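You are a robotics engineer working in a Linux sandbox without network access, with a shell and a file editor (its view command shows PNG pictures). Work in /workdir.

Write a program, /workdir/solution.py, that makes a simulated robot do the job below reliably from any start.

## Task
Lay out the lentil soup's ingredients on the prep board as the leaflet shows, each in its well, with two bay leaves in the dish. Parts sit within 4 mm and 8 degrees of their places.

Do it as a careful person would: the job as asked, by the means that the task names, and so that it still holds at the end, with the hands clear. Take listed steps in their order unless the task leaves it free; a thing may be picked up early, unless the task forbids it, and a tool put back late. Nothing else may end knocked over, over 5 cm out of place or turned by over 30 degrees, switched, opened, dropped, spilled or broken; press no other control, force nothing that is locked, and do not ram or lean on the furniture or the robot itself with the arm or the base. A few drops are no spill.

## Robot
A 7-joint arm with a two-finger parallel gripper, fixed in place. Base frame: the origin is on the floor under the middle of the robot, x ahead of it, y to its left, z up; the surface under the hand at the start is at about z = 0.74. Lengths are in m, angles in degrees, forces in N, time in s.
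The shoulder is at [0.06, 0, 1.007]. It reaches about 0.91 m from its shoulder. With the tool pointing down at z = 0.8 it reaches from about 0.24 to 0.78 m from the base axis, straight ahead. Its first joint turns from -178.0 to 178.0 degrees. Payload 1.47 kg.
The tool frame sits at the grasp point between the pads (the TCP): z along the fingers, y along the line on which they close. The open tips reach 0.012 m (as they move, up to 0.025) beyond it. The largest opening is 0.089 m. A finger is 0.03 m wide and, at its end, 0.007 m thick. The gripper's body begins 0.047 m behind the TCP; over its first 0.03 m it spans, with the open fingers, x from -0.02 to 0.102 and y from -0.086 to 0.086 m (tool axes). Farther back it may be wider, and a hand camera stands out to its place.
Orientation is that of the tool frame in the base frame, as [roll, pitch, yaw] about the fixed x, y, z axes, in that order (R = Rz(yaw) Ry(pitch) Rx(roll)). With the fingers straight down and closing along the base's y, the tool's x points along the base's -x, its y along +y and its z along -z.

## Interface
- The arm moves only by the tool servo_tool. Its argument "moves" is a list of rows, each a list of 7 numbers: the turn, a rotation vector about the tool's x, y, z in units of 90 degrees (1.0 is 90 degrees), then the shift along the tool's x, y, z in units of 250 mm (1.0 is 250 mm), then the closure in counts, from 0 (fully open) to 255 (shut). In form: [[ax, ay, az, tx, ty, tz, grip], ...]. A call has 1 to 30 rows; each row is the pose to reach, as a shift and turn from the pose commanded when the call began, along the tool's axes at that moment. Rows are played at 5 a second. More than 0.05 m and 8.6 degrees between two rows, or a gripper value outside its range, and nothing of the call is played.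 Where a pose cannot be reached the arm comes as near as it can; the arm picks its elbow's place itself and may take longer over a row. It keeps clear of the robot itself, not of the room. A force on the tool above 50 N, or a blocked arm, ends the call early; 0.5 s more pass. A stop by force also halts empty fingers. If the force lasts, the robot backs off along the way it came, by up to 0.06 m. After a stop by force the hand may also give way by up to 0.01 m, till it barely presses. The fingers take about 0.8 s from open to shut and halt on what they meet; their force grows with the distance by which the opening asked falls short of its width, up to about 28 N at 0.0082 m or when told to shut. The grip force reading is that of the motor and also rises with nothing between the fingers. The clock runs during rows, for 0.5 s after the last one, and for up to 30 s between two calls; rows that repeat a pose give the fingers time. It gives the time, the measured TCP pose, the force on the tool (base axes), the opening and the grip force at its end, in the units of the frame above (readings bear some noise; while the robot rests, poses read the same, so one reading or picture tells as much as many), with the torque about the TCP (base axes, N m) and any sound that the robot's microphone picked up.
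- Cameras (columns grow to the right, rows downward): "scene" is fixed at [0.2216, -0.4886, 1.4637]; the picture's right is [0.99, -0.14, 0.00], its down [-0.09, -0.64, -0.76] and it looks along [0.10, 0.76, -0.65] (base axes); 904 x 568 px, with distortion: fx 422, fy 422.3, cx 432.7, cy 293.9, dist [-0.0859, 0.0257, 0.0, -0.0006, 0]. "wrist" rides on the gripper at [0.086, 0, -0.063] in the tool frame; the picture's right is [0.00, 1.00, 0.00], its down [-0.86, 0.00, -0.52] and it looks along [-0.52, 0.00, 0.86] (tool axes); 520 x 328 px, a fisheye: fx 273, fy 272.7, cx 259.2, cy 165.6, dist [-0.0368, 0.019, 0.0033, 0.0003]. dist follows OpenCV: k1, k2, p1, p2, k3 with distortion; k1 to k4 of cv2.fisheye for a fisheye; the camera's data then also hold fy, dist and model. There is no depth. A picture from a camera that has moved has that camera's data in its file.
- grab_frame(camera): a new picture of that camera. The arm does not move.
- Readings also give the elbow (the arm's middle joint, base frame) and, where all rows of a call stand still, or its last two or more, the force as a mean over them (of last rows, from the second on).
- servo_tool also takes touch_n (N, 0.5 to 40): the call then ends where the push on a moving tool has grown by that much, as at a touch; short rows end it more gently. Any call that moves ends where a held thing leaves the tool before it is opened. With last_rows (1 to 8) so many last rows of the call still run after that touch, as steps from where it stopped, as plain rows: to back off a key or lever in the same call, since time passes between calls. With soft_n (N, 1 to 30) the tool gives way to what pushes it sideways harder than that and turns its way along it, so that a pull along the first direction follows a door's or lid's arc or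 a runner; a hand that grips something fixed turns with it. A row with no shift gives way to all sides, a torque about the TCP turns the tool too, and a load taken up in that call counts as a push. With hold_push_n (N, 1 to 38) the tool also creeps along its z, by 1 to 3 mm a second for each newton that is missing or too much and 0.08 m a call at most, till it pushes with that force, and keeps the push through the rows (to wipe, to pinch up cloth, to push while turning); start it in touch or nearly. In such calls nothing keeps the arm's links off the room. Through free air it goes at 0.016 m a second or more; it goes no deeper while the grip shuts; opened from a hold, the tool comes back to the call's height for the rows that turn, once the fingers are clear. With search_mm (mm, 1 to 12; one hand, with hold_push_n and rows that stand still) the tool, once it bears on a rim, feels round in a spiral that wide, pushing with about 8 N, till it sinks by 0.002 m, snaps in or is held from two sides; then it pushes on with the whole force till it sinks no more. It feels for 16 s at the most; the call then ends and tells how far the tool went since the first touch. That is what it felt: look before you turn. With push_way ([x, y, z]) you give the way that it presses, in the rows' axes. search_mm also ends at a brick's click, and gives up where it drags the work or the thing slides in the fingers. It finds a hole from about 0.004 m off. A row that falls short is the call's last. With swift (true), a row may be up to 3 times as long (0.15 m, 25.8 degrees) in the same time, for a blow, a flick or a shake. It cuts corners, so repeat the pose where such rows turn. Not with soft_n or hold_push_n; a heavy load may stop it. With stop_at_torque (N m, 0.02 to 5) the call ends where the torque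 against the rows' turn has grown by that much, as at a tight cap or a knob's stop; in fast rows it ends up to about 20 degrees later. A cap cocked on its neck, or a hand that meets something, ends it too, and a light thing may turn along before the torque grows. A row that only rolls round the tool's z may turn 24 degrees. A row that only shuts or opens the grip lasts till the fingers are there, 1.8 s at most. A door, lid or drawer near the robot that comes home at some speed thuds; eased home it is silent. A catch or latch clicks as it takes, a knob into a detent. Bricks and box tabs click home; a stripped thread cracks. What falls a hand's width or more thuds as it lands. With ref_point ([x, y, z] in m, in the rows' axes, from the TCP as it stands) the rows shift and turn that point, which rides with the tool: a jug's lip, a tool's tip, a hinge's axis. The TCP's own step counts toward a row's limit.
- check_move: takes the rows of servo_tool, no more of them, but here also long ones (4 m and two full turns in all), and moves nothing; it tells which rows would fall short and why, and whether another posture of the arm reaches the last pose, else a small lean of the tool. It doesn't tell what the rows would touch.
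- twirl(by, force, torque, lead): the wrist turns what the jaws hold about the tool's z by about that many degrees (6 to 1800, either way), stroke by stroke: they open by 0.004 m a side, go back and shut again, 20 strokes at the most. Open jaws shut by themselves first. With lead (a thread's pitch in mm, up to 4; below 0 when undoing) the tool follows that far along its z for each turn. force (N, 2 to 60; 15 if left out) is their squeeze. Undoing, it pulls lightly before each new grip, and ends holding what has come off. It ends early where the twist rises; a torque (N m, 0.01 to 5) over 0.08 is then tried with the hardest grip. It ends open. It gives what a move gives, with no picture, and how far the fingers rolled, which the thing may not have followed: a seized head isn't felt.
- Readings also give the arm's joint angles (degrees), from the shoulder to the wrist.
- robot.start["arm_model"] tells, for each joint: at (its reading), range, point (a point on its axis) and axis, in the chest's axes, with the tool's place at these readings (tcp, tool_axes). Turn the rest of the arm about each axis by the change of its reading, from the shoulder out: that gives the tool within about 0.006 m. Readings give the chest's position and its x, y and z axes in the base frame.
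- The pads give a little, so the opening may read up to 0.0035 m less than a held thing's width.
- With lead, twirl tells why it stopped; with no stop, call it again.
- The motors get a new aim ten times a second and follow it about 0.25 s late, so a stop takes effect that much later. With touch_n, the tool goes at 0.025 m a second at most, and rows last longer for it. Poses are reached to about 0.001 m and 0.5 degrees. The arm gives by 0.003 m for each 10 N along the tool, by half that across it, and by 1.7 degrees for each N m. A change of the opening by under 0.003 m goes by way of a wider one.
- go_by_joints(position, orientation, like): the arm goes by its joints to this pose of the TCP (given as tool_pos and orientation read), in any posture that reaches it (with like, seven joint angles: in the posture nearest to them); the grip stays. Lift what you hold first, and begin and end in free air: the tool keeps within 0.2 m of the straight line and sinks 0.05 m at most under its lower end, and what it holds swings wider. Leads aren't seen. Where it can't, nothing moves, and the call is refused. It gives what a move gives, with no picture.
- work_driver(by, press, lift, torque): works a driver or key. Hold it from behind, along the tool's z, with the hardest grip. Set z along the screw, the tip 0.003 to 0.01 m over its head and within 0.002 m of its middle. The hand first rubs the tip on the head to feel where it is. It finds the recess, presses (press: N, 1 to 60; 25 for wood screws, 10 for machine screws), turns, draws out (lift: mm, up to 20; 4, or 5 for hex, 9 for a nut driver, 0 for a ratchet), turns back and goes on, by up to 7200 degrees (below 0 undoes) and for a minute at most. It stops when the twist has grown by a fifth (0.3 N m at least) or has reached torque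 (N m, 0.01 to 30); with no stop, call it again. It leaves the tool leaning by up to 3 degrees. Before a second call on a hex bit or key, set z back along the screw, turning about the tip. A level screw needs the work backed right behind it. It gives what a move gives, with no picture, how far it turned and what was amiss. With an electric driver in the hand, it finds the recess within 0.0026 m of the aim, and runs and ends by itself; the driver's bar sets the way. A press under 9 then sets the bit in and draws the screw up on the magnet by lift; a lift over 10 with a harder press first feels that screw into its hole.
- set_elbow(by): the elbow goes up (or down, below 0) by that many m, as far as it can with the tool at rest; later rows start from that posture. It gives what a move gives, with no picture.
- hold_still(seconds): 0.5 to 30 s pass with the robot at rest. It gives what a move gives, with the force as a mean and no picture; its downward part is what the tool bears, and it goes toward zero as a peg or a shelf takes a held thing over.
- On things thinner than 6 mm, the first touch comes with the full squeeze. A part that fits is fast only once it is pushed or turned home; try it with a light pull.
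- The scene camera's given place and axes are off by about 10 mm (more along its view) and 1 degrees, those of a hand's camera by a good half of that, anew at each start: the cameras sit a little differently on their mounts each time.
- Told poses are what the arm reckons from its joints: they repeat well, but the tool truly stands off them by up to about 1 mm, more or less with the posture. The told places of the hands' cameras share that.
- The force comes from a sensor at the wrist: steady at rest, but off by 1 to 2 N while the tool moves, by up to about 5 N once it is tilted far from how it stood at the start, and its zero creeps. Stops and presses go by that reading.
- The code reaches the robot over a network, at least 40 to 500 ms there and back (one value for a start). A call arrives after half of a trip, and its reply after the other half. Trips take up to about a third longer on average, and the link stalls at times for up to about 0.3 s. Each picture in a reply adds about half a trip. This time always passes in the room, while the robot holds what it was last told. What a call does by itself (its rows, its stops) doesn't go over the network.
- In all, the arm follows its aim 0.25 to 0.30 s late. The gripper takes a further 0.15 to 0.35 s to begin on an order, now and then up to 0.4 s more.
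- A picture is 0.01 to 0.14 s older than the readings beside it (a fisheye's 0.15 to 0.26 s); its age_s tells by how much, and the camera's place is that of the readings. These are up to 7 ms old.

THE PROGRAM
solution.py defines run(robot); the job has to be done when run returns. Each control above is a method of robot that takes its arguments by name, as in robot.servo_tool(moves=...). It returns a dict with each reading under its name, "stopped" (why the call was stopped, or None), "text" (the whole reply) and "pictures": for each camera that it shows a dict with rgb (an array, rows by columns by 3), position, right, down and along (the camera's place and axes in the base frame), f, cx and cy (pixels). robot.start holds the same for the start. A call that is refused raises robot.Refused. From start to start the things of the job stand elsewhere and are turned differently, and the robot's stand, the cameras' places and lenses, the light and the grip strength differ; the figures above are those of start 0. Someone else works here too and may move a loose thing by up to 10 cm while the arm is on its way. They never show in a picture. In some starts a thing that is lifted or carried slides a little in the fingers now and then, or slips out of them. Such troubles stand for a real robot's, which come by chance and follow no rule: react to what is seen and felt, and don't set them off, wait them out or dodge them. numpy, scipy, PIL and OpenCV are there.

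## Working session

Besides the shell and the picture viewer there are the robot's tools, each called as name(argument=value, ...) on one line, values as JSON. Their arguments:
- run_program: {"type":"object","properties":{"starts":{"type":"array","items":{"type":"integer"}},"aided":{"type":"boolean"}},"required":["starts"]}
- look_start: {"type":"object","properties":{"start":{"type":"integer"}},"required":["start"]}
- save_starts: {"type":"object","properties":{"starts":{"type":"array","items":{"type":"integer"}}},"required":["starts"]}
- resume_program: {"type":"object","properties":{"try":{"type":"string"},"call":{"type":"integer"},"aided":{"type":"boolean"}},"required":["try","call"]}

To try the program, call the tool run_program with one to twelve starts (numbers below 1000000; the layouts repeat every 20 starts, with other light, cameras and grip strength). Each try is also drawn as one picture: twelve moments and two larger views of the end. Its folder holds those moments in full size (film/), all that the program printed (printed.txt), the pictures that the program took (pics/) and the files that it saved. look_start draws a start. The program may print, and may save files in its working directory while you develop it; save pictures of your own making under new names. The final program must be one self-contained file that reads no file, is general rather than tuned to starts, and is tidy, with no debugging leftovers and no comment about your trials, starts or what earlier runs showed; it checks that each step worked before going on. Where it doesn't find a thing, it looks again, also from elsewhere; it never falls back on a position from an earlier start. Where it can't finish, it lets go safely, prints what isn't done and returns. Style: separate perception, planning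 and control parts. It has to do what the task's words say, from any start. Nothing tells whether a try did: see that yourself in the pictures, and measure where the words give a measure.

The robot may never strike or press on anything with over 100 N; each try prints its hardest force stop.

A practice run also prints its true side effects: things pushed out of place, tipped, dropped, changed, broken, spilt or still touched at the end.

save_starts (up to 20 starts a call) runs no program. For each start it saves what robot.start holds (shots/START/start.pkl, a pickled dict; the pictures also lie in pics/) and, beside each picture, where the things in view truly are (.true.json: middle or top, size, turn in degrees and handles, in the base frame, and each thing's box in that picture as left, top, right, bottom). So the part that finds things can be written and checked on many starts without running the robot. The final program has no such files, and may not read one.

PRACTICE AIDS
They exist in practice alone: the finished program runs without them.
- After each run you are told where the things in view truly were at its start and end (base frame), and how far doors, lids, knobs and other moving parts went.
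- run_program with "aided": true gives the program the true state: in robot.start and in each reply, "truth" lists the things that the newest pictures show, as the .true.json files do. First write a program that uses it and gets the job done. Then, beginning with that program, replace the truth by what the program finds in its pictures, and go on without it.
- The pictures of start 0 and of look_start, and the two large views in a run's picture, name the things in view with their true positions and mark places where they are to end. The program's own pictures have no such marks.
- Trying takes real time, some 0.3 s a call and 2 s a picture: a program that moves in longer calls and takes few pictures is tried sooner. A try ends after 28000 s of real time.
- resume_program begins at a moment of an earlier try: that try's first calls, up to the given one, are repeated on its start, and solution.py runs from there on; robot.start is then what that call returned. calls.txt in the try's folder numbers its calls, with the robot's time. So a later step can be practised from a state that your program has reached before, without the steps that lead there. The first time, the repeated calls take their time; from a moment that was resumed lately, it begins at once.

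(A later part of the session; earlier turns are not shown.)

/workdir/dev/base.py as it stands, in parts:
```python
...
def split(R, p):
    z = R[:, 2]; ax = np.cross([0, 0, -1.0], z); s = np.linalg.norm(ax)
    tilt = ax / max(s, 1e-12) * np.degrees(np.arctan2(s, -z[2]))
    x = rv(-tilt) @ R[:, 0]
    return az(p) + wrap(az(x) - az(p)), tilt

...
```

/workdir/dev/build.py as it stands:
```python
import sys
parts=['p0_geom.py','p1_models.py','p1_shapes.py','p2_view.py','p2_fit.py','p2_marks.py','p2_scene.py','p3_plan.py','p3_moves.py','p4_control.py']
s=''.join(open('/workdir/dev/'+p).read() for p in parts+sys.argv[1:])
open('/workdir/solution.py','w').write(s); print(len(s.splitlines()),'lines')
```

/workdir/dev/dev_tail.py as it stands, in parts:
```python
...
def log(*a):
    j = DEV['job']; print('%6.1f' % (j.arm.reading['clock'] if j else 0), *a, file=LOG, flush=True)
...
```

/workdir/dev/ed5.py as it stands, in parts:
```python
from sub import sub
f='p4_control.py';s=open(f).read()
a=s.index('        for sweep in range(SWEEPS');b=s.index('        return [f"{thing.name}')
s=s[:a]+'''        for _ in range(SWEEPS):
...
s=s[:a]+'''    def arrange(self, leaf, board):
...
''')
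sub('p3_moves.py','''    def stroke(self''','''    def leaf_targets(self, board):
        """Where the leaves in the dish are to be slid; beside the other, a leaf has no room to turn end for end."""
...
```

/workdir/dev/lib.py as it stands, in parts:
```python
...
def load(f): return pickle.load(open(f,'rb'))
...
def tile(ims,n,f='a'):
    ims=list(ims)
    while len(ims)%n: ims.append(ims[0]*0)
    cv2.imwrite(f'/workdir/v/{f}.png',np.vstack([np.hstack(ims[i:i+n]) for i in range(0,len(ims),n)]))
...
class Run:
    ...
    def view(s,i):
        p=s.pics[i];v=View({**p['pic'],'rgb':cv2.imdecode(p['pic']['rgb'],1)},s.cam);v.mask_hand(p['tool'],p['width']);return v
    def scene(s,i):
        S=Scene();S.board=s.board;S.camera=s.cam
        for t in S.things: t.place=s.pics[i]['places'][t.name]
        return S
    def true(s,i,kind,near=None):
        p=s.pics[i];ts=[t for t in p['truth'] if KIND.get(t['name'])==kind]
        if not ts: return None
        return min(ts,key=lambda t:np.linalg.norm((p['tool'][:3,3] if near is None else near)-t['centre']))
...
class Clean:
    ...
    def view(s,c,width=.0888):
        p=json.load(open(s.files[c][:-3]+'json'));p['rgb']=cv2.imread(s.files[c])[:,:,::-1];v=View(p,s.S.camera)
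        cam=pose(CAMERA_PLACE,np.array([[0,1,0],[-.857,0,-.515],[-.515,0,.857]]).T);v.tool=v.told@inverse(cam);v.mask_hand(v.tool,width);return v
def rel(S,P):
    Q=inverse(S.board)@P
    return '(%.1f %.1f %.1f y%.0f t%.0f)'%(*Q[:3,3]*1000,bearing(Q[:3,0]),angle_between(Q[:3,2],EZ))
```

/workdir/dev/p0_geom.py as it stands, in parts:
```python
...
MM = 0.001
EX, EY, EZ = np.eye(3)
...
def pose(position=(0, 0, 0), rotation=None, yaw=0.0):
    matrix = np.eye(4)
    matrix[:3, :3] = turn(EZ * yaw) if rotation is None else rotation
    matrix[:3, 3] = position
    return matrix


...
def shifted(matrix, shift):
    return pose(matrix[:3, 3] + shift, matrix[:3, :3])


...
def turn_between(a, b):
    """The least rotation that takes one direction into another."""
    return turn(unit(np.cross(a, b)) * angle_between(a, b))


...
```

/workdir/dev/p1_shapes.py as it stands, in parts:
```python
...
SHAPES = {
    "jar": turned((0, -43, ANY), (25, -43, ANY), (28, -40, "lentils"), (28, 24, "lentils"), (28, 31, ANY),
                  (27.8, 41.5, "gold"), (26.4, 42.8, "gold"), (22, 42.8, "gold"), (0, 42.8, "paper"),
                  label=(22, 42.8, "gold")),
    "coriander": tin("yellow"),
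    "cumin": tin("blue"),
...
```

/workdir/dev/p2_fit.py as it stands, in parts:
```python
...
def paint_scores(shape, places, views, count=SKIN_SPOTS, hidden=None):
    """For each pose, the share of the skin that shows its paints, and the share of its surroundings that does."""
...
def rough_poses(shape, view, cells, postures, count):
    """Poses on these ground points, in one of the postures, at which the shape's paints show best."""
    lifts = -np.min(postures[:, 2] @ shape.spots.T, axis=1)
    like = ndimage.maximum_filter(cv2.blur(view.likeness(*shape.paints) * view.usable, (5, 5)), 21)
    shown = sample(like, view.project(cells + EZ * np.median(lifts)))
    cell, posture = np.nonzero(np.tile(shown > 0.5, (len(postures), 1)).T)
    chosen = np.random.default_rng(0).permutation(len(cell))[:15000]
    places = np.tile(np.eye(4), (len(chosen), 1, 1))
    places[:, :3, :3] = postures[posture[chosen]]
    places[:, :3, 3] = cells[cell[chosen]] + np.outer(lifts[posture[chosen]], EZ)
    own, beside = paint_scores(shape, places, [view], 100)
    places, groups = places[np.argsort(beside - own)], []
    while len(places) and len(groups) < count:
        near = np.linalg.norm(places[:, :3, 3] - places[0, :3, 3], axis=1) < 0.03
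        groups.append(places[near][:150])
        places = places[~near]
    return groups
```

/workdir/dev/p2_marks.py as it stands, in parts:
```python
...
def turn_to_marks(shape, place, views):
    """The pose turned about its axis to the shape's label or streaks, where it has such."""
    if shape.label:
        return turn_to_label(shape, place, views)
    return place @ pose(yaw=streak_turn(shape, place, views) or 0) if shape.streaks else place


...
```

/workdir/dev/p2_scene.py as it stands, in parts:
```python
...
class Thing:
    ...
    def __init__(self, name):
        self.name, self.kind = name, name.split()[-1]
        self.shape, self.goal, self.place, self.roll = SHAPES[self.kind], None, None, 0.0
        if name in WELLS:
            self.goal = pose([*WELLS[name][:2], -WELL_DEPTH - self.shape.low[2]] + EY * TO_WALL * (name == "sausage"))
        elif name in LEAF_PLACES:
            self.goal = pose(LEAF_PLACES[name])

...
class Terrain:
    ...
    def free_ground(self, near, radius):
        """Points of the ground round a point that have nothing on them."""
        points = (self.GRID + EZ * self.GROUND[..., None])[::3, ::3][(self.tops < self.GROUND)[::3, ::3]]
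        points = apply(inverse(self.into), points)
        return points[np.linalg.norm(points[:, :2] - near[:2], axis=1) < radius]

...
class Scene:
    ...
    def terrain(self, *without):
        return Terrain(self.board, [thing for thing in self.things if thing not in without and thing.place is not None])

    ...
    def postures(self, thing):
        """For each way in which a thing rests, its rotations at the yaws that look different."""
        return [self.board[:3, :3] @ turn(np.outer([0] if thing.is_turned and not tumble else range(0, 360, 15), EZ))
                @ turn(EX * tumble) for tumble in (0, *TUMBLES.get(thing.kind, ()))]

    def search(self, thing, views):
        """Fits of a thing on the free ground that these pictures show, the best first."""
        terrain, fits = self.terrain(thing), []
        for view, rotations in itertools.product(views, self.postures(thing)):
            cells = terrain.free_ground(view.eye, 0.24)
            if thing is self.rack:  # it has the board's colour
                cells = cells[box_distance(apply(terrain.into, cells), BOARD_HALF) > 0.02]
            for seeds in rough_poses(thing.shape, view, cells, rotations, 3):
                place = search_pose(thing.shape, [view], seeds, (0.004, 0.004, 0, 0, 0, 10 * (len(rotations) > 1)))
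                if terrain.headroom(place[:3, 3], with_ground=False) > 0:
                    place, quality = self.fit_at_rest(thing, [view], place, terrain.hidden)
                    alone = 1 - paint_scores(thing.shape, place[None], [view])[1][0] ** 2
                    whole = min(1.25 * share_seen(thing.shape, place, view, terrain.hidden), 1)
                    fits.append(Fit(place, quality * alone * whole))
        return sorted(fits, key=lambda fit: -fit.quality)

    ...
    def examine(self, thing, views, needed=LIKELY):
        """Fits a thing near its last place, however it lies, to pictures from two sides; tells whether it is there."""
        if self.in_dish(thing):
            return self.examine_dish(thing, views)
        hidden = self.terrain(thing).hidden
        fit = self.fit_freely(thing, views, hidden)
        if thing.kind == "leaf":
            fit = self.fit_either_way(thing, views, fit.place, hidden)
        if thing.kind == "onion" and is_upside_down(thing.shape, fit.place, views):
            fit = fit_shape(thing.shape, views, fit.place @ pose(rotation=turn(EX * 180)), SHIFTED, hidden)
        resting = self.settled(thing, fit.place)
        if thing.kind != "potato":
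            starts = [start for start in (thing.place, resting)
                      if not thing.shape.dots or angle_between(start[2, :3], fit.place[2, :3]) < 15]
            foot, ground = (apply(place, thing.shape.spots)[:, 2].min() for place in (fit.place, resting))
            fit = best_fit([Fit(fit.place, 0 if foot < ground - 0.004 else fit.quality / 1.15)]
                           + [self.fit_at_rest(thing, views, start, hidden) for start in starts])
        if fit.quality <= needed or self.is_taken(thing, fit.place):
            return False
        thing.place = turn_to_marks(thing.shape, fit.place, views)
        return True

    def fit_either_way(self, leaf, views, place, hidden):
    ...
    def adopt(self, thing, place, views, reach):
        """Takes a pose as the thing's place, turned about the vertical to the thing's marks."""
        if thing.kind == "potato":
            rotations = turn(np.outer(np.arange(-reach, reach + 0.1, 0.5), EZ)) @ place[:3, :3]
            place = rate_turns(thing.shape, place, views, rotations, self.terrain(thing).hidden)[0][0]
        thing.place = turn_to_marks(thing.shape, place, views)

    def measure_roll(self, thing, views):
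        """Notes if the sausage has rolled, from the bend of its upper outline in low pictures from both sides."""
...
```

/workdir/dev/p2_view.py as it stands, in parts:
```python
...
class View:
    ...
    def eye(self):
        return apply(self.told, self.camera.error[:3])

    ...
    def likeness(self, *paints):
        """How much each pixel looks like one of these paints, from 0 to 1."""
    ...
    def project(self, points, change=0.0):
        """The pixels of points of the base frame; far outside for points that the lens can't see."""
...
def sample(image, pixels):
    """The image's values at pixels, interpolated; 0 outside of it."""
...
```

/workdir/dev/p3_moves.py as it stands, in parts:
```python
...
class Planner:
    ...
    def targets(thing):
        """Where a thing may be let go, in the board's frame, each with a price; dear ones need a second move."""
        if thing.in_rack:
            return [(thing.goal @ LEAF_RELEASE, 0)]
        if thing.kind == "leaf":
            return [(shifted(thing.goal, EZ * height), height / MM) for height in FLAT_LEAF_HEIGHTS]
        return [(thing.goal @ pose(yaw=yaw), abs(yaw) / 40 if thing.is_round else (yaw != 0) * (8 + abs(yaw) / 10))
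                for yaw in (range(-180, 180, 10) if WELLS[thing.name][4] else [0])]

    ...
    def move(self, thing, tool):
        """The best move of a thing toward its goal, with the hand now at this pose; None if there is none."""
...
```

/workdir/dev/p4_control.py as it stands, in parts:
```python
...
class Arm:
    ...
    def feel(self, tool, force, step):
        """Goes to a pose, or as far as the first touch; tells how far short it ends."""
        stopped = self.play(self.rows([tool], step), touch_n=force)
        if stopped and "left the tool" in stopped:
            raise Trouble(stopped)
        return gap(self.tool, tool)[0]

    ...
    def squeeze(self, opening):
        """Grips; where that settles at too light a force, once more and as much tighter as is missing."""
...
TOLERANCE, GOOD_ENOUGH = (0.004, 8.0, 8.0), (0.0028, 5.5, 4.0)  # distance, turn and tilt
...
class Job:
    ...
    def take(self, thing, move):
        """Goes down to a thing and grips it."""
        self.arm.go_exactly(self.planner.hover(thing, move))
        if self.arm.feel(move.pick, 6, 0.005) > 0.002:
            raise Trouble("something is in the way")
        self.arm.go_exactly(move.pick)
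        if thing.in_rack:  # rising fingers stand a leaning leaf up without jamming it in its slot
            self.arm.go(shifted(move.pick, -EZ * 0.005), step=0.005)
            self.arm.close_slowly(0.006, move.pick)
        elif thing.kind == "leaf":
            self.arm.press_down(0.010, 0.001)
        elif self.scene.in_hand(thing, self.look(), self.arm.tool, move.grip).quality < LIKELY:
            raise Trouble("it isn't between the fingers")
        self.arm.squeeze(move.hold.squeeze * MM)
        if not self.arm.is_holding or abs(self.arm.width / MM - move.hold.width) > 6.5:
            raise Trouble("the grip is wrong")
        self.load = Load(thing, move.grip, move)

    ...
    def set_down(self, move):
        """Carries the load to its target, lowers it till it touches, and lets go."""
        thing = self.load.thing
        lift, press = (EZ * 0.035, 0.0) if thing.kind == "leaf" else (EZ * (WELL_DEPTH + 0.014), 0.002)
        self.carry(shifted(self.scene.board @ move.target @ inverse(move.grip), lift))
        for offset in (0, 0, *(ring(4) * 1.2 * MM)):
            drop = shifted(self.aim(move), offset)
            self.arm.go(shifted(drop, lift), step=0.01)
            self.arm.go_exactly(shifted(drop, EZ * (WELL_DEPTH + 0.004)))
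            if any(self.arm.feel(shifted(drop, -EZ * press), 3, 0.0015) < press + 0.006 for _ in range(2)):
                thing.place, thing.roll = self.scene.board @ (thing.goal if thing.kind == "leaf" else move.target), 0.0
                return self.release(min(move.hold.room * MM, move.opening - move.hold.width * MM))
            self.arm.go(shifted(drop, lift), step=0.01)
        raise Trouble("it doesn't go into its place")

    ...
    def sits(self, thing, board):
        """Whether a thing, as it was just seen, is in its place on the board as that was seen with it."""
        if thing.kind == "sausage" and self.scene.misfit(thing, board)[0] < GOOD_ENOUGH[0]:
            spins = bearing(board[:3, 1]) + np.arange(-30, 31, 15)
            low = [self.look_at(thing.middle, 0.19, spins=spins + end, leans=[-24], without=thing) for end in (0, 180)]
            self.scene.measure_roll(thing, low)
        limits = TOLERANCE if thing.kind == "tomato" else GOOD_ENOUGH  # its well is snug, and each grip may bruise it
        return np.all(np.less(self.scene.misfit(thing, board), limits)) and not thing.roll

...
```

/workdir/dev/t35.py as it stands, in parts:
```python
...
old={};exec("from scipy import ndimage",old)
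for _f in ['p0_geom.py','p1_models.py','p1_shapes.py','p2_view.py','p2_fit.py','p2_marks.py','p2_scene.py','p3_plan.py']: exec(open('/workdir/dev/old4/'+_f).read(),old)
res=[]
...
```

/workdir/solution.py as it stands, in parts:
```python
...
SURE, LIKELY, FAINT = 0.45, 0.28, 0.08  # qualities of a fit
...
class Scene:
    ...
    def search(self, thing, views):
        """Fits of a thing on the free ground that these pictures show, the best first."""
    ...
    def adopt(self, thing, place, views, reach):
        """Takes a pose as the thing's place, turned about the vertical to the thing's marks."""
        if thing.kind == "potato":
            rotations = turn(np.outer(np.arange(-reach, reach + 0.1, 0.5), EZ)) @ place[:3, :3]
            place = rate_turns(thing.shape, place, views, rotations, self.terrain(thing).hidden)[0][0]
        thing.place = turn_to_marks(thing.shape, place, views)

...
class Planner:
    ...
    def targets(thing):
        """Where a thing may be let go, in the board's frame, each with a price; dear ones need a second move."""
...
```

```bash
cd /workdir/dev && mkdir -p old7 && cp p*.py old7/ && ls ../runs | tail -30 && cat > t53.py <<'EOF'
from lib import *
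import lib
def rough2(shape, view, cells, postures, count, w):
    lifts = -np.min(postures[:, 2] @ shape.spots.T, axis=1)
    like = ndimage.maximum_filter(cv2.blur(view.likeness(*shape.paints) * view.usable, (5, 5)), 21)
    shown = sample(like, view.project(cells + EZ * np.median(lifts)))
    cell, posture = np.nonzero(np.tile(shown > 0.5, (len(postures), 1)).T)
    chosen = np.random.default_rng(0).permutation(len(cell))[:15000]
    places = np.tile(np.eye(4), (len(chosen), 1, 1))
    places[:, :3, :3] = postures[posture[chosen]]
    places[:, :3, 3] = cells[cell[chosen]] + np.outer(lifts[posture[chosen]], EZ)
    own, beside = paint_scores(shape, places, [view], 100)
    places, groups = places[np.argsort(w*beside - own)], []
    while len(places) and len(groups) < count:
        near = np.linalg.norm(places[:, :3, 3] - places[0, :3, 3], axis=1) < 0.03
        groups.append(places[near][:150])
        places = places[~near]
    return groups
for f in sorted(glob.glob('/workdir/runs/*/log.pkl')):
    n=f.split('/')[-2]
    if int(n[:3])<20: continue
    try:
        r=Run(n);p=r.pics[3];S=r.scene(3)
    except Exception as e: continue
    if S.dish.place is not None: continue
    t=S.dish;v=r.view(3);T=S.terrain(t)
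    tr=r.true(3,'dish')
    if tr is None: continue
    cells=T.free_ground(v.eye,.24);rot=S.postures(t)[0];out=[]
    for w in (1,.7,.5,.3):
        g=rough2(t.shape,v,cells,rot,12,w)
        d=[np.linalg.norm(s[0][:2,3]-np.array(tr['centre'])[:2]) for s in g]
        k=int(np.argmin(d));out.append((k,round(d[k]*1000)))
    print(n,out,flush=True)
EOF
timeout 500 python3 t53.py
```

```text
029_start215
029_start216
029_start217
029_start218
029_start219
030_start77
030_start78
030_start79
030_start80
030_start82
030_start83
031_start78
032_start78
033_start78
034_start78
035_start78
036_start80
037_start80
038_start220
038_start221
038_start222
038_start223
038_start224
038_start225
038_start226
038_start227
038_start228
038_start229
039_start224
039_start225
020_start41 [(0, 1), (0, 1), (0, 1), (0, 1)]
020_start42 [(0, 3), (0, 3), (0, 3), (0, 3)]
020_start43 [(0, 2), (0, 2), (0, 2), (0, 2)]
020_start44 [(0, 2), (0, 2), (0, 2), (0, 2)]
020_start46 [(0, 3), (0, 3), (0, 3), (0, 3)]
020_start47 [(0, 3), (0, 3), (0, 3), (0, 3)]
020_start49 [(0, 2), (0, 2), (0, 2), (0, 2)]
020_start51 [(0, 2), (0, 2), (0, 2), (0, 2)]
024_start52 [(1, 2), (0, 2), (0, 2), (0, 2)]
024_start53 [(0, 2), (0, 2), (0, 2), (0, 2)]
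024_start54 [(0, 4), (0, 2), (0, 2), (0, 2)]
024_start55 [(0, 2), (0, 2), (0, 2), (0, 2)]
024_start56 [(0, 1), (0, 1), (0, 1), (0, 1)]
024_start57 [(0, 2), (0, 2), (0, 2), (0, 4)]
024_start58 [(0, 1), (0, 1), (0, 1), (0, 1)]
024_start59 [(0, 3), (0, 3), (0, 3), (0, 3)]
024_start60 [(0, 2), (0, 2), (0, 2), (0, 2)]
024_start61 [(0, 4), (0, 4), (0, 4), (0, 4)]
026_start62 [(0, 1), (0, 1), (0, 1), (0, 1)]
026_start63 [(0, 3), (0, 3), (0, 3), (0, 3)]
026_start64 [(0, 3), (0, 3), (0, 3), (0, 3)]
026_start65 [(0, 3), (0, 3), (0, 3), (0, 4)]
026_start66 [(0, 1), (0, 1), (0, 1), (0, 1)]
026_start67 [(0, 1), (0, 1), (0, 1), (0, 1)]
026_start68 [(1, 2), (0, 2), (0, 2), (0, 2)]
026_start69 [(0, 3), (0, 3), (0, 3), (0, 3)]
026_start70 [(0, 1), (0, 1), (0, 1), (0, 1)]
026_start71 [(4, 3), (1, 3), (0, 3), (0, 3)]
026_start72 [(0, 1), (0, 1), (0, 1), (0, 1)]
027_start73 [(0, 3), (0, 3), (0, 3), (0, 3)]
027_start74 [(0, 3), (0, 3), (0, 3), (0, 3)]
028_start75 [(0, 3), (0, 3), (0, 3), (0, 3)]
028_start76 [(0, 4), (0, 4), (0, 4), (0, 4)]
030_start77 [(0, 4), (0, 4), (0, 4), (0, 4)]
030_start78 [(0, 2), (0, 2), (0, 2), (0, 2)]
030_start79 [(0, 2), (0, 2), (0, 2), (0, 2)]
030_start80 [(0, 4), (0, 2), (0, 2), (0, 2)]
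030_start82 [(0, 3), (0, 3), (0, 3), (0, 3)]
030_start83 [(0, 3), (0, 3), (0, 3), (0, 3)]
036_start80 [(0, 2), (0, 2), (0, 2), (0, 2)]
037_start80 [(0, 2), (0, 2), (0, 2), (0, 2)]
039_start224 [(0, 2), (0, 2), (0, 2), (0, 4)]
039_start225 [(3, 3), (1, 3), (1, 3), (1, 3)]
```

```bash
cd /workdir/dev && nproc && cat > t54.py <<'EOF'
exec(open('t53.py').read().split('for f in sorted')[0])
from multiprocessing import Pool
def job(n):
    res=[]
    try:
        r=Run(n);S=r.scene(3)
    except Exception as e: return res
    if S.dish.place is not None: return res
    for t in S.things:
        if t.kind in('leaf','rack','dish'): continue
        best={}
        for i in (3,4):
            v=r.view(i);T=S.terrain(t)
            trs=[x for x in r.pics[i]['truth'] if KIND.get(x['name'])==t.kind]
            cells=T.free_ground(v.eye,.24);rot=S.postures(t)[0]
            trs=[x for x in trs if np.linalg.norm(np.array(x['centre'])[:2]-v.eye[:2])<.22]
            if not trs: continue
            for w in (1,.5):
                g=rough2(t.shape,v,cells,rot,8,w)
                if not g: continue
                d=np.array([min(np.linalg.norm(s[0][:2,3]-np.array(tr['centre'])[:2]) for tr in trs) for s in g])
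                k=int(np.argmax(d<.015)) if (d<.015).any() else 9
                best[w]=min(best.get(w,9),k)
        res.append((n,t.name,best.get(1),best.get(.5)))
    return res
names=[f.split('/')[-2] for f in sorted(glob.glob('/workdir/runs/*/log.pkl')) if int(f.split('/')[-2][:3])>=24]
with Pool(4) as P: R=sum(P.map(job,names),[])
C=collections.Counter((b,c,d) for a,b,c,d in R)
for k in sorted(C,key=str): print(k,C[k])
EOF
OMP_NUM_THREADS=1 OPENBLAS_NUM_THREADS=1 timeout 560 python3 t54.py
```

```text
2
('coriander', 0, 0) 35
('cumin', 0, 0) 35
('first potato', 0, 0) 35
('jar', 0, 0) 31
('jar', 1, 0) 1
('jar', 2, 0) 1
('jar', 9, 0) 2
('onion', 0, 0) 34
('onion', 3, 1) 1
('oregano', 0, 0) 35
('paprika', 0, 0) 31
('paprika', 1, 0) 3
('paprika', 9, 1) 1
('sausage', 0, 0) 34
('sausage', 0, 9) 1
('second potato', 0, 0) 35
('squash', 0, 0) 35
('tomato', 0, 0) 33
('tomato', None, None) 2
```

```bash
cd /workdir/dev && python3 - <<'EOF'
import re
def sub(f,a,b):
    s=open(f).read();assert s.count(a)==1,(f,a,s.count(a));open(f,'w').write(s.replace(a,b))
sub('p2_fit.py',"places, groups = places[np.argsort(beside - own)], []","places, groups = places[np.argsort(0.6 * beside - own)], []")
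sub('p2_scene.py',"rough_poses(thing.shape, view, cells, rotations, 3)","rough_poses(thing.shape, view, cells, rotations, 4)")
sub('p2_scene.py',"""        self.shape, self.goal, self.place, self.roll = SHAPES[self.kind], None, None, 0.0
""","""        self.shape, self.goal, self.place, self.roll, self.grips = SHAPES[self.kind], None, None, 0.0, 0
""")
sub('p2_scene.py',"""        thing.place = turn_to_marks(thing.shape, fit.place, views)
        return True
""","""        self.note(thing, fit.place, views)
        return True
""")
sub('p2_scene.py',"""        thing.place = turn_to_marks(thing.shape, place, views)

""","""        self.note(thing, place, views)

    def note(self, thing, place, views):
        \"\"\"Takes a pose as the thing's place, turned about its axis to its marks or, if it is round, to the board.\"\"\"
        if thing.is_round:
            place = pose(place[:3, 3], turn_between(EZ, place[:3, 2]) @ self.board[:3, :3])
        thing.place = turn_to_marks(thing.shape, place, views)

""")
sub('p3_moves.py',"abs(yaw) / 40 if thing.is_round","abs(yaw) / 25 if thing.is_round")
sub('p4_control.py',"""        self.arm.squeeze(move.hold.squeeze * MM)
""","""        thing.grips += 1
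        self.arm.squeeze(move.hold.squeeze * MM)
""")
sub('p4_control.py',"""        limits = TOLERANCE if thing.kind == "tomato" else GOOD_ENOUGH  # its well is snug, and each grip may bruise it
""","""        limits = TOLERANCE if thing.kind == "tomato" and thing.grips > 1 else GOOD_ENOUGH  # each grip may bruise it
""")
sub('p4_control.py',"""            if any(self.arm.feel(shifted(drop, -EZ * press), 3, 0.0015) < press + 0.006 for _ in range(2)):
""","""            depth = press + max((self.load.grip - move.grip)[2, 3], 0)  # in case it hasn't slid as far as it seems
            if any(self.arm.feel(shifted(drop, -EZ * depth), 3, 0.0015) < depth + 0.006 for _ in range(2)):
""")
EOF
awk 'length>120' p*.py; grep -n "tomato" p1_shapes.py; sed -n 1,177p p1_shapes.py
```

```text
76:def tomato():
78:    return bulb([(0, -21), (12.5, -21.3), (23, -14), (25.9, -1), (21.6, 12), (11.5, 19.5), (0, 20.8)], "tomato",
150:    "tomato": tomato(),
164:    "tomato": ((8, 36), (0.90, 2.0), (-3, 1)),


# Small marks on a skin: their places and size, and the mix of red, green and blue in which they stand out.
Dots = collections.namedtuple("Dots", "points size mix")
# Streaks that run toward a pole: rings of points that cross them, and how much browner the skin is round those rings.
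Streaks = collections.namedtuple("Streaks", "points shades")
SKIN_SPOTS = 600
ANY = "any"


class Shape:
    """A thing's skin: a grid of points in mm whose rows are closed loops, with a paint for each point.

    Overlapping runs of rows make convex pieces.  A label is a disc on the top face, given by its radius, its height
    and the paint round it.
    """

    def __init__(self, grid, paints, run=None, label=None, dots=(), streaks=None):
        self.grid = grid = grid * MM
        run = run or len(grid)
        self.pieces = [grid[first:first + run].reshape(-1, 3) for first in range(0, len(grid) - run + 1, run // 2)]
        self.label = label and (lathe([label[:2]], 40)[0] * MM, label[2])
        self.dots, self.streaks = dots, streaks
        self.cloud = ndimage.zoom(np.concatenate([grid, grid[:, :1]], 1), (3, 4, 1), order=1).reshape(-1, 3)
        self.low, self.high = grid.min((0, 1)), grid.max((0, 1))
        self.corners = grid.reshape(-1, 3)[np.unique(np.argmax(grid.reshape(-1, 3) @ directions(120).T, axis=0))]
        beside = np.roll(grid, -1, 1)
        middles = ((grid + beside)[1:] + (grid + beside)[:-1]).reshape(-1, 3) / 4
        facets = np.cross(beside[1:] - grid[:-1], beside[:-1] - grid[1:]).reshape(-1, 3) / 2
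        areas = np.linalg.norm(facets, axis=1)
        chosen = np.random.default_rng(0).permutation(np.searchsorted(
            np.cumsum(areas), (np.arange(SKIN_SPOTS) + 0.5) * areas.sum() / SKIN_SPOTS))
        self.spots = middles[chosen]
        self.normals = unit(facets[chosen]) * np.sign(np.sum(facets * middles))
        self.spot_paints = np.broadcast_to(paints, grid.shape[:2])[1:].ravel()[chosen]
        self.paints = tuple(sorted(set(self.spot_paints) - {ANY}))


def directions(count):
    """Directions spread evenly over the sphere."""
    height, angle = np.linspace(-1, 1, count), np.arange(count) * np.pi * (3 - np.sqrt(5))
    return np.c_[np.sqrt(1 - height ** 2)[:, None] * np.c_[np.cos(angle), np.sin(angle)], height]


def lathe(profile, count=47):
    """The grid of a body turned about z, from rows of (radius, height)."""
    profile = np.array(profile, float)
    return profile[:, None, :1] * ring(count) + profile[:, None, 1:] * EZ


def smooth(rows, count):
    """A smooth curve through the rows."""
    return CubicSpline(np.linspace(0, 1, len(rows)), rows)(np.linspace(0, 1, count))


def turned(*rows, label=None):
    """A body turned about z, from rows of (radius, height, the paint that leads up to them)."""
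    profile, paints = [rows[0][:2]], [rows[0][2]]
    for before, row in zip(rows, rows[1:]):
        count = int(np.hypot(row[0] - before[0], row[1] - before[1]) / 4) + 1
        profile += list(np.linspace(before[:2], row[:2], count + 1)[1:])
        paints += [row[2]] * count
    return Shape(lathe(profile), np.array(paints)[:, None], label=label)


def tin(paint):
    return turned((0, -19, ANY), (19, -19, ANY), (19.8, -18, paint), (19.8, 18, paint), (18.7, 19, paint),
                  (15, 19, paint), (0, 19, ANY), label=(14.9, 19, paint))


def bulb(profile, paint, **marks):
    """A body turned about z, from a few rows of (radius, height), with a flat foot."""
    return Shape(lathe(np.maximum(smooth(profile, 31), (0, -21.5))), paint, **marks)


def tomato():
    """With its pale scar up and its green stem end down."""
    return bulb([(0, -21), (12.5, -21.3), (23, -14), (25.9, -1), (21.6, 12), (11.5, 19.5), (0, 20.8)], "tomato",
                dots=[Dots(EZ[None] * 20.3 * MM, 2 * MM, (0, 1, -0.6)),
                      Dots(EZ[None] * -18 * MM, 3 * MM, (-0.5, 0.5, -0.3))])


def onion():
    """With its dark tuft up, and the tuft's longest prong as the leaflet draws it."""
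    shades = (-3, -5, -1, -2, -3, -3, 0, 2, 0, 0, 7, 4, 1, -3, -2, -4, -2, 2, 6, 3, -3, 5, 7, -3, -4, -5, -5, -1, 5, -1,
              -4, 1, 8, 3, -4, -4, 1, -1, -3, -3, -1, -1, 0, 3, -1, 3, 8, 7, 5, 1, -5, -10, -6, 4, 3, 0, 3, 3, 3, 3, -3)
    shoulder = lathe(np.linspace((20, 16), (11, 21.6), 12), 180) * MM
    return bulb([(0, -21.5), (11.5, -20), (19.7, -11.5), (24.7, 0), (22.4, 12.7), (12.5, 21.2), (0, 22.5)], "onion",
                dots=[Dots(np.outer((22, 26, 30), EZ) * MM, 2.5 * MM, (-1, 0, 0))],
                streaks=Streaks(shoulder, smooth(shades, 181)[:-1]))


def potato():
    """A lumpy body whose radius is a polynomial of the direction."""
    angles = np.linspace(0, np.pi, 31)
    way = lathe(np.c_[np.sin(angles), -np.cos(angles)])
    powers = [p for p in itertools.product(range(5), repeat=3) if sum(p) in (3, 4)]
    terms = (1.0, -3.0, -2.2, 2.4, -3.9, 4.3, 0.6, -0.7, 0.1, 2.9, -0.3, 1.6, -3.0, 0.3, 1.4, 0.0, -2.1, 4.8, 0.2,
             -4.7, 5.1, 0.1, -0.3, 0.2, 4.6)
    eyes = [(-16.4, -16.2, -0.2), (2.2, -20.1, 2.1), (-4.7, 20.2, 3.5), (-14.4, 14.4, 7.1), (-15.8, -12.2, 10.4),
            (6.9, 16.8, 10.6), (16.3, 9.2, 12.8), (10.3, -12.0, 15.8)]
    radius = 21 + sum(term * np.prod(way ** power, -1) for term, power in zip(terms, powers))
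    return Shape(way * radius[..., None], "potato", dots=[Dots(np.array(eyes) * MM, 1.3 * MM, (-1, 0, 0))])


def sausage():
    """Bent, with the tied tip toward -x and the outer side toward +y."""
    stations = [(0, -58.5), (7.9, -57), (11.6, -53), *[(13.8, x) for x in range(-44, 52, 10)],
                (13.6, 57), (10.3, 60), (0, 61)]
    grid = lathe(stations, 23)[..., [2, 0, 1]]
    angle, radius = grid[..., 0] / 290, 290 + grid[..., 1]
    return Shape(np.dstack([radius * np.sin(angle), radius * np.cos(angle) - 287.3, grid[..., 2]]), "sausage", 4)


def squash():
    """A wedge of a hollow fruit along x, lying on one cut face, with the other toward -y."""
    steps, angles = np.linspace(0, np.pi, 25), np.radians(np.linspace(0, 78, 11))
    x, arc = -41.3 * np.cos(steps), np.c_[np.cos(angles), 0.97 * np.sin(angles)]
    outer = (smooth([49.7, 46.6, 41.5, 40.3, 44.8], 25) * np.sin(steps))[:, None, None] * arc
    inner = 21 * np.sqrt(np.maximum(1 - (x / 26) ** 2, 0))[:, None, None] * arc[::-2]
    faces = [np.linspace(a[:, -1], b[:, 0], 5, axis=1)[:, 1:-1] for a, b in ((outer, inner), (inner, outer))]
    loops = np.concatenate([outer, faces[0], inner, faces[1]], 1) + (-20.7, -20)
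    paints = ["rind"] * 10 + ["flesh"] * 4 + [ANY] * 5 + ["flesh"] * 4
    return Shape(np.dstack([np.broadcast_to(x[:, None], loops.shape[:2]), loops]), paints, 5)


def leaf():
    """Flat, with the stalk toward -x."""
    half = smooth([1.0, 7.0, 9.8, 10.3, 9.1, 5.6, 0.7], 25)[:, None]
    loops = np.broadcast_arrays(np.linspace(-30, 30, 25)[:, None], half * ring(16)[:, 0], 0.6 * ring(16)[:, 1])
    return Shape(np.dstack(loops), "leaf")


def rack():
    """The block with two slots that the leaves stand in."""
    corners = np.array([(-1, -1), (1, -1), (1, 1), (-1, 1), (-1, -1)]) * (39.8, 19.8)
    loop = np.vstack([np.linspace(a, b, 6, endpoint=False) for a, b in zip(corners, corners[1:])])
    rows = [(1, z) for z in np.linspace(-13, 13, 5)] + [(scale, 13) for scale in (0.75, 0.5, 0.25, 0)]
    return Shape(np.array([np.c_[loop * scale, np.full(len(loop), z)] for scale, z in [(0, -13)] + rows]), "wood")


SHAPES = {
    "jar": turned((0, -43, ANY), (25, -43, ANY), (28, -40, "lentils"), (28, 24, "lentils"), (28, 31, ANY),
                  (27.8, 41.5, "gold"), (26.4, 42.8, "gold"), (22, 42.8, "gold"), (0, 42.8, "paper"),
                  label=(22, 42.8, "gold")),
    "coriander": tin("yellow"),
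    "cumin": tin("blue"),
    "oregano": tin("green"),
    "paprika": tin("red"),
    "tomato": tomato(),
    "onion": onion(),
    "potato": potato(),
    "squash": squash(),
    "sausage": sausage(),
    "dish": turned((0, -14.5, ANY), (32, -14.5, ANY), (34, -10, "china"), (46.7, 12, "china"), (46.7, 13.6, "china"),
                   (44, 13.6, "china"), (33, -10.5, "china"), (0, -10.5, "china")),
    "leaf": leaf(),
    "rack": rack()}

# Paints as ranges of hue (degrees), saturation and lightness, with the slate as the neutral grey.
PAINTS = {
    "blue": ((-145, -80), (0.14, 2.0), (-3, 0.5)),
    "red": ((0, 10), (0.50, 1.25), (-3, 1)),
    "tomato": ((8, 36), (0.90, 2.0), (-3, 1)),
    "potato": ((10, 31), (0.60, 1.0), (-3, 1)),
    "sausage": ((19, 44), (0.62, 1.45), (-3, 1)),
    "onion": ((46, 63), (0.22, 0.55), (-0.8, 2)),
    "lentils": ((48, 66), (0.22, 0.65), (-1.0, 1)),
    "wood": ((45, 68), (0.40, 0.95), (-1.2, 1)),
    "flesh": ((61, 70), (0.66, 1.2), (-1.0, 1)),
    "gold": ((66, 77), (0.52, 1.4), (-1.2, 2)),
    "yellow": ((71, 87), (0.70, 3.0), (-2, 2)),
    "leaf": ((69, 90), (0.17, 0.45), (-1.0, 1)),
    "rind": ((73, 118), (0.18, 0.70), (-3, -0.45)),
    "green": ((86, 138), (0.42, 1.3), (-3, 1)),
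    "paper": ((45, 70), (0.07, 0.22), (-0.3, 2)),
    "china": ((-180, 180), (0.0, 0.10), (0.25, 2))}
```

```bash
cd /workdir/dev && cat > t55.py <<'EOF'
from lib import *
for n in sys.argv[1:]:
    r=Run(n);S=r.scene(3);vs=[r.view(3),r.view(4)];t0=time.time()
    for t in S.things:
        if t.in_rack: continue
        f=S.search(t,vs)
        if f and f[0].quality>SURE: S.adopt(t,f[0].place,vs,180)
        print(n,t.name,'%.2f'%f[0].quality if f else None,rel(S,t.place) if t.place is not None else None)
    print(time.time()-t0)
EOF
timeout 500 python3 t55.py 039_start225 026_start71; python3 build.py; python3 -m pyflakes ../solution.py 2>&1 | head
```

```text
039_start225 paprika 0.56 (319.6 25.2 -1.3 y-1 t1)
039_start225 rack 0.52 (388.6 -114.4 -7.0 y180 t0)
039_start225 jar 0.64 (255.0 109.7 22.7 y-0 t0)
039_start225 coriander 0.65 (344.4 114.9 -1.2 y-0 t0)
039_start225 cumin 0.64 (244.8 14.9 -1.0 y3 t0)
039_start225 oregano 0.41 None
039_start225 tomato 0.78 (-294.9 4.9 1.5 y0 t0)
039_start225 onion 0.88 (-390.2 99.7 1.1 y22 t0)
039_start225 first potato 0.79 (-325.9 -111.8 -0.6 y70 t0)
039_start225 second potato 0.72 (-246.1 -86.9 -0.5 y104 t0)
039_start225 squash 0.67 (-270.7 109.9 -0.1 y8 t0)
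039_start225 sausage 0.56 (-395.4 -70.5 -6.3 y86 t0)
039_start225 dish 0.74 (261.6 -100.1 -5.1 y0 t0)
28.09941577911377
026_start71 paprika 0.63 (319.7 25.8 -1.4 y-0 t0)
026_start71 rack 0.60 (388.4 -114.3 -7.2 y180 t0)
026_start71 jar 0.76 (254.9 110.4 22.5 y0 t0)
026_start71 coriander 0.69 (344.6 115.6 -1.2 y-0 t0)
026_start71 cumin 0.69 (244.9 15.6 -1.2 y1 t0)
026_start71 oregano 0.53 (394.5 30.7 -1.2 y0 t0)
026_start71 tomato 0.77 (-294.8 4.4 1.5 y0 t0)
026_start71 onion 0.87 (-390.0 99.1 1.2 y22 t0)
026_start71 first potato 0.83 (-326.7 -111.7 -0.5 y68 t0)
026_start71 second potato 0.71 (-245.8 -87.5 -0.6 y106 t0)
026_start71 squash 0.71 (-270.4 109.5 -0.1 y8 t0)
026_start71 sausage 0.63 (-395.5 -71.3 -6.4 y86 t0)
026_start71 dish 0.74 (261.6 -99.4 -5.3 y0 t0)
25.871476411819458
1993 lines
python3.13: No module named pyflakes
```

run_program(starts=[224,225], aided=true)

```text
start 224: the program ran to its end; ended at 799 s after 322 calls; force stops 0; side effects: none; picture: runs/040_start224/film.png
truly, at the start (base frame, m): prep board middle [0.528, 0.222, 0.762], turned -45.0 degrees; sausage link middle [0.199, 0.452, 0.766], turned 41.0 degrees; squash quarter middle [0.415, 0.491, 0.772], turned -37.0 degrees; baby potato middle [0.219, 0.374, 0.772], turned 25.0 degrees; baby potato middle [0.293, 0.334, 0.772], turned 60.0 degrees; pearl onion middle [0.323, 0.568, 0.778], turned -25.0 degrees; salad tomato middle [0.323, 0.434, 0.774], turned -45.0 degrees; lentil jar middle [0.786, 0.119, 0.795], turned -45.0 degrees; oregano tin middle [0.829, -0.036, 0.771], turned -45.0 degrees; cumin tin middle [0.712, 0.059, 0.771], turned -45.0 degrees; coriander tin middle [0.853, 0.059, 0.771], turned -45.0 degrees; herb dish middle [0.643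, -0.034, 0.766], turned -45.0 degrees; fresh bay leaf middle [0.708, -0.121, 0.787], turned -50.0 degrees; fresh bay leaf middle [0.736, -0.15, 0.787], turned -50.0 degrees; slate board middle [0.528, 0.222, 0.759], turned -45.0 degrees
truly, at the end (base frame, m): prep board middle [0.528, 0.222, 0.762], turned -45.0 degrees; sausage link middle [0.401, 0.236, 0.774], turned -45.0 degrees; squash quarter middle [0.489, 0.144, 0.78], turned -44.0 degrees; baby potato middle [0.538, 0.22, 0.78], turned -45.0 degrees; baby potato middle [0.594, 0.178, 0.78], turned -46.0 degrees; pearl onion middle [0.434, 0.317, 0.786], turned -45.0 degrees; salad tomato middle [0.484, 0.266, 0.782], turned -45.0 degrees; lentil jar middle [0.49, 0.376, 0.803], turned -45.0 degrees; oregano tin middle [0.551, 0.315, 0.779], turned -45.0 degrees; cumin tin middle [0.604, 0.262, 0.779], turned -46.0 degrees; coriander tin middle [0.657, 0.209, 0.779], turned -45.0 degrees; herb dish middle [0.568, 0.082, 0.774], turned -44.0 degrees; fresh bay leaf middle [0.576, 0.09, 0.766], turned -45.0 degrees; fresh bay leaf middle [0.56, 0.075, 0.766], turned -46.0 degrees; slate board middle [0.528, 0.222, 0.759], turned -45.0 degrees; recipe leaflet middle [0.753, 0.425, 0.873], turned -46.0 degrees
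All parts are in their places.

start 225: the program ran to its end; ended at 761 s after 327 calls; force stops 0; side effects: none; picture: runs/040_start225/film.png
truly, at the start (base frame, m): prep board middle [0.532, 0.224, 0.762], turned -45.0 degrees; sausage link middle [0.204, 0.455, 0.766], turned 41.0 degrees; squash quarter middle [0.42, 0.493, 0.772], turned -37.0 degrees; baby potato middle [0.223, 0.377, 0.772], turned 25.0 degrees; baby potato middle [0.298, 0.337, 0.772], turned 60.0 degrees; pearl onion middle [0.328, 0.571, 0.778], turned -25.0 degrees; salad tomato middle [0.328, 0.437, 0.774], turned -45.0 degrees; lentil jar middle [0.79, 0.121, 0.795], turned -45.0 degrees; oregano tin middle [0.833, -0.034, 0.771], turned -45.0 degrees; cumin tin middle [0.716, 0.061, 0.771], turned -45.0 degrees; coriander tin middle [0.857, 0.061, 0.771], turned -45.0 degrees; herb dish middle [0.647, -0.032, 0.766], turned -45.0 degrees; fresh bay leaf middle [0.712, -0.119, 0.787], turned -50.0 degrees; fresh bay leaf middle [0.74, -0.147, 0.787], turned -50.0 degrees
truly, at the end (base frame, m): prep board middle [0.532, 0.224, 0.762], turned -45.0 degrees; sausage link middle [0.405, 0.239, 0.774], turned -45.0 degrees; squash quarter middle [0.492, 0.147, 0.78], turned -45.0 degrees; baby potato middle [0.543, 0.222, 0.78], turned -46.0 degrees; baby potato middle [0.599, 0.18, 0.78], turned -47.0 degrees; pearl onion middle [0.437, 0.32, 0.786], turned -45.0 degrees; salad tomato middle [0.489, 0.269, 0.782], turned -45.0 degrees; lentil jar middle [0.495, 0.378, 0.803], turned -45.0 degrees; oregano tin middle [0.555, 0.317, 0.779], turned -44.0 degrees; cumin tin middle [0.608, 0.264, 0.779], turned -47.0 degrees; coriander tin middle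 [0.661, 0.211, 0.779], turned -45.0 degrees; herb dish middle [0.573, 0.085, 0.774], turned -44.0 degrees; fresh bay leaf middle [0.58, 0.093, 0.766], turned -45.0 degrees; fresh bay leaf middle [0.564, 0.076, 0.766], turned -47.0 degrees; slate board middle [0.532, 0.224, 0.759], turned -45.0 degrees; recipe leaflet middle [0.754, 0.437, 0.873], turned -43.0 degrees
All parts are in their places.
```

```bash
cd /workdir && cp solution.py dev/clean_v4.py && grep -n -i -E "truth|trial|debug|pickle|open\(|imwrite|start [0-9]|todo|print\(" solution.py; awk 'length>120' solution.py; python3 - <<'EOF'
import ast,re,collections
s=open('/workdir/solution.py').read();t=ast.parse(s)
names=set()
for n in ast.walk(t):
    if isinstance(n,(ast.FunctionDef,ast.ClassDef)): names.add(n.name)
for n in t.body:
    if isinstance(n,ast.Assign):
        for x in ast.walk(n.targets[0]):
            if isinstance(x,ast.Name): names.add(x.id)
c=collections.Counter(re.findall(r'\w+',s))
print('unused:',[n for n in names if c[n]<2])
EOF
cat dev/meas.py
```

```text
1993:    print("Not done: " + "; ".join(faults) if faults else "All parts are in their places.")
unused: []
import numpy as np,sys
G=[(-100,-82),(27,-82),(8,6),(78,16),(-135,0),(-62,0),(-135,82),(-50,82),(25,82),(100,82),(127,-70),(127,-59),(127,-81)]
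N='sausage squash pot1 pot2 onion tomato jar oregano cumin coriander dish leaf1 leaf2'.split()
for l in sys.stdin:
    v=np.array(l.split(),float);b=v[1:4];p=v[4:].reshape(13,3);a=np.radians(b[2]);R=np.array([[np.cos(a),-np.sin(a)],[np.sin(a),np.cos(a)]])
    e=np.linalg.norm(p[:,:2]-b[:2]-np.array(G)@R.T,axis=1);y=np.abs(p[:,2]-b[2])
    print(int(v[0]),'worst %.1f mm (%s), %d deg (%s)'%(e.max(),N[e.argmax()],y.max(),N[y.argmax()]))
```

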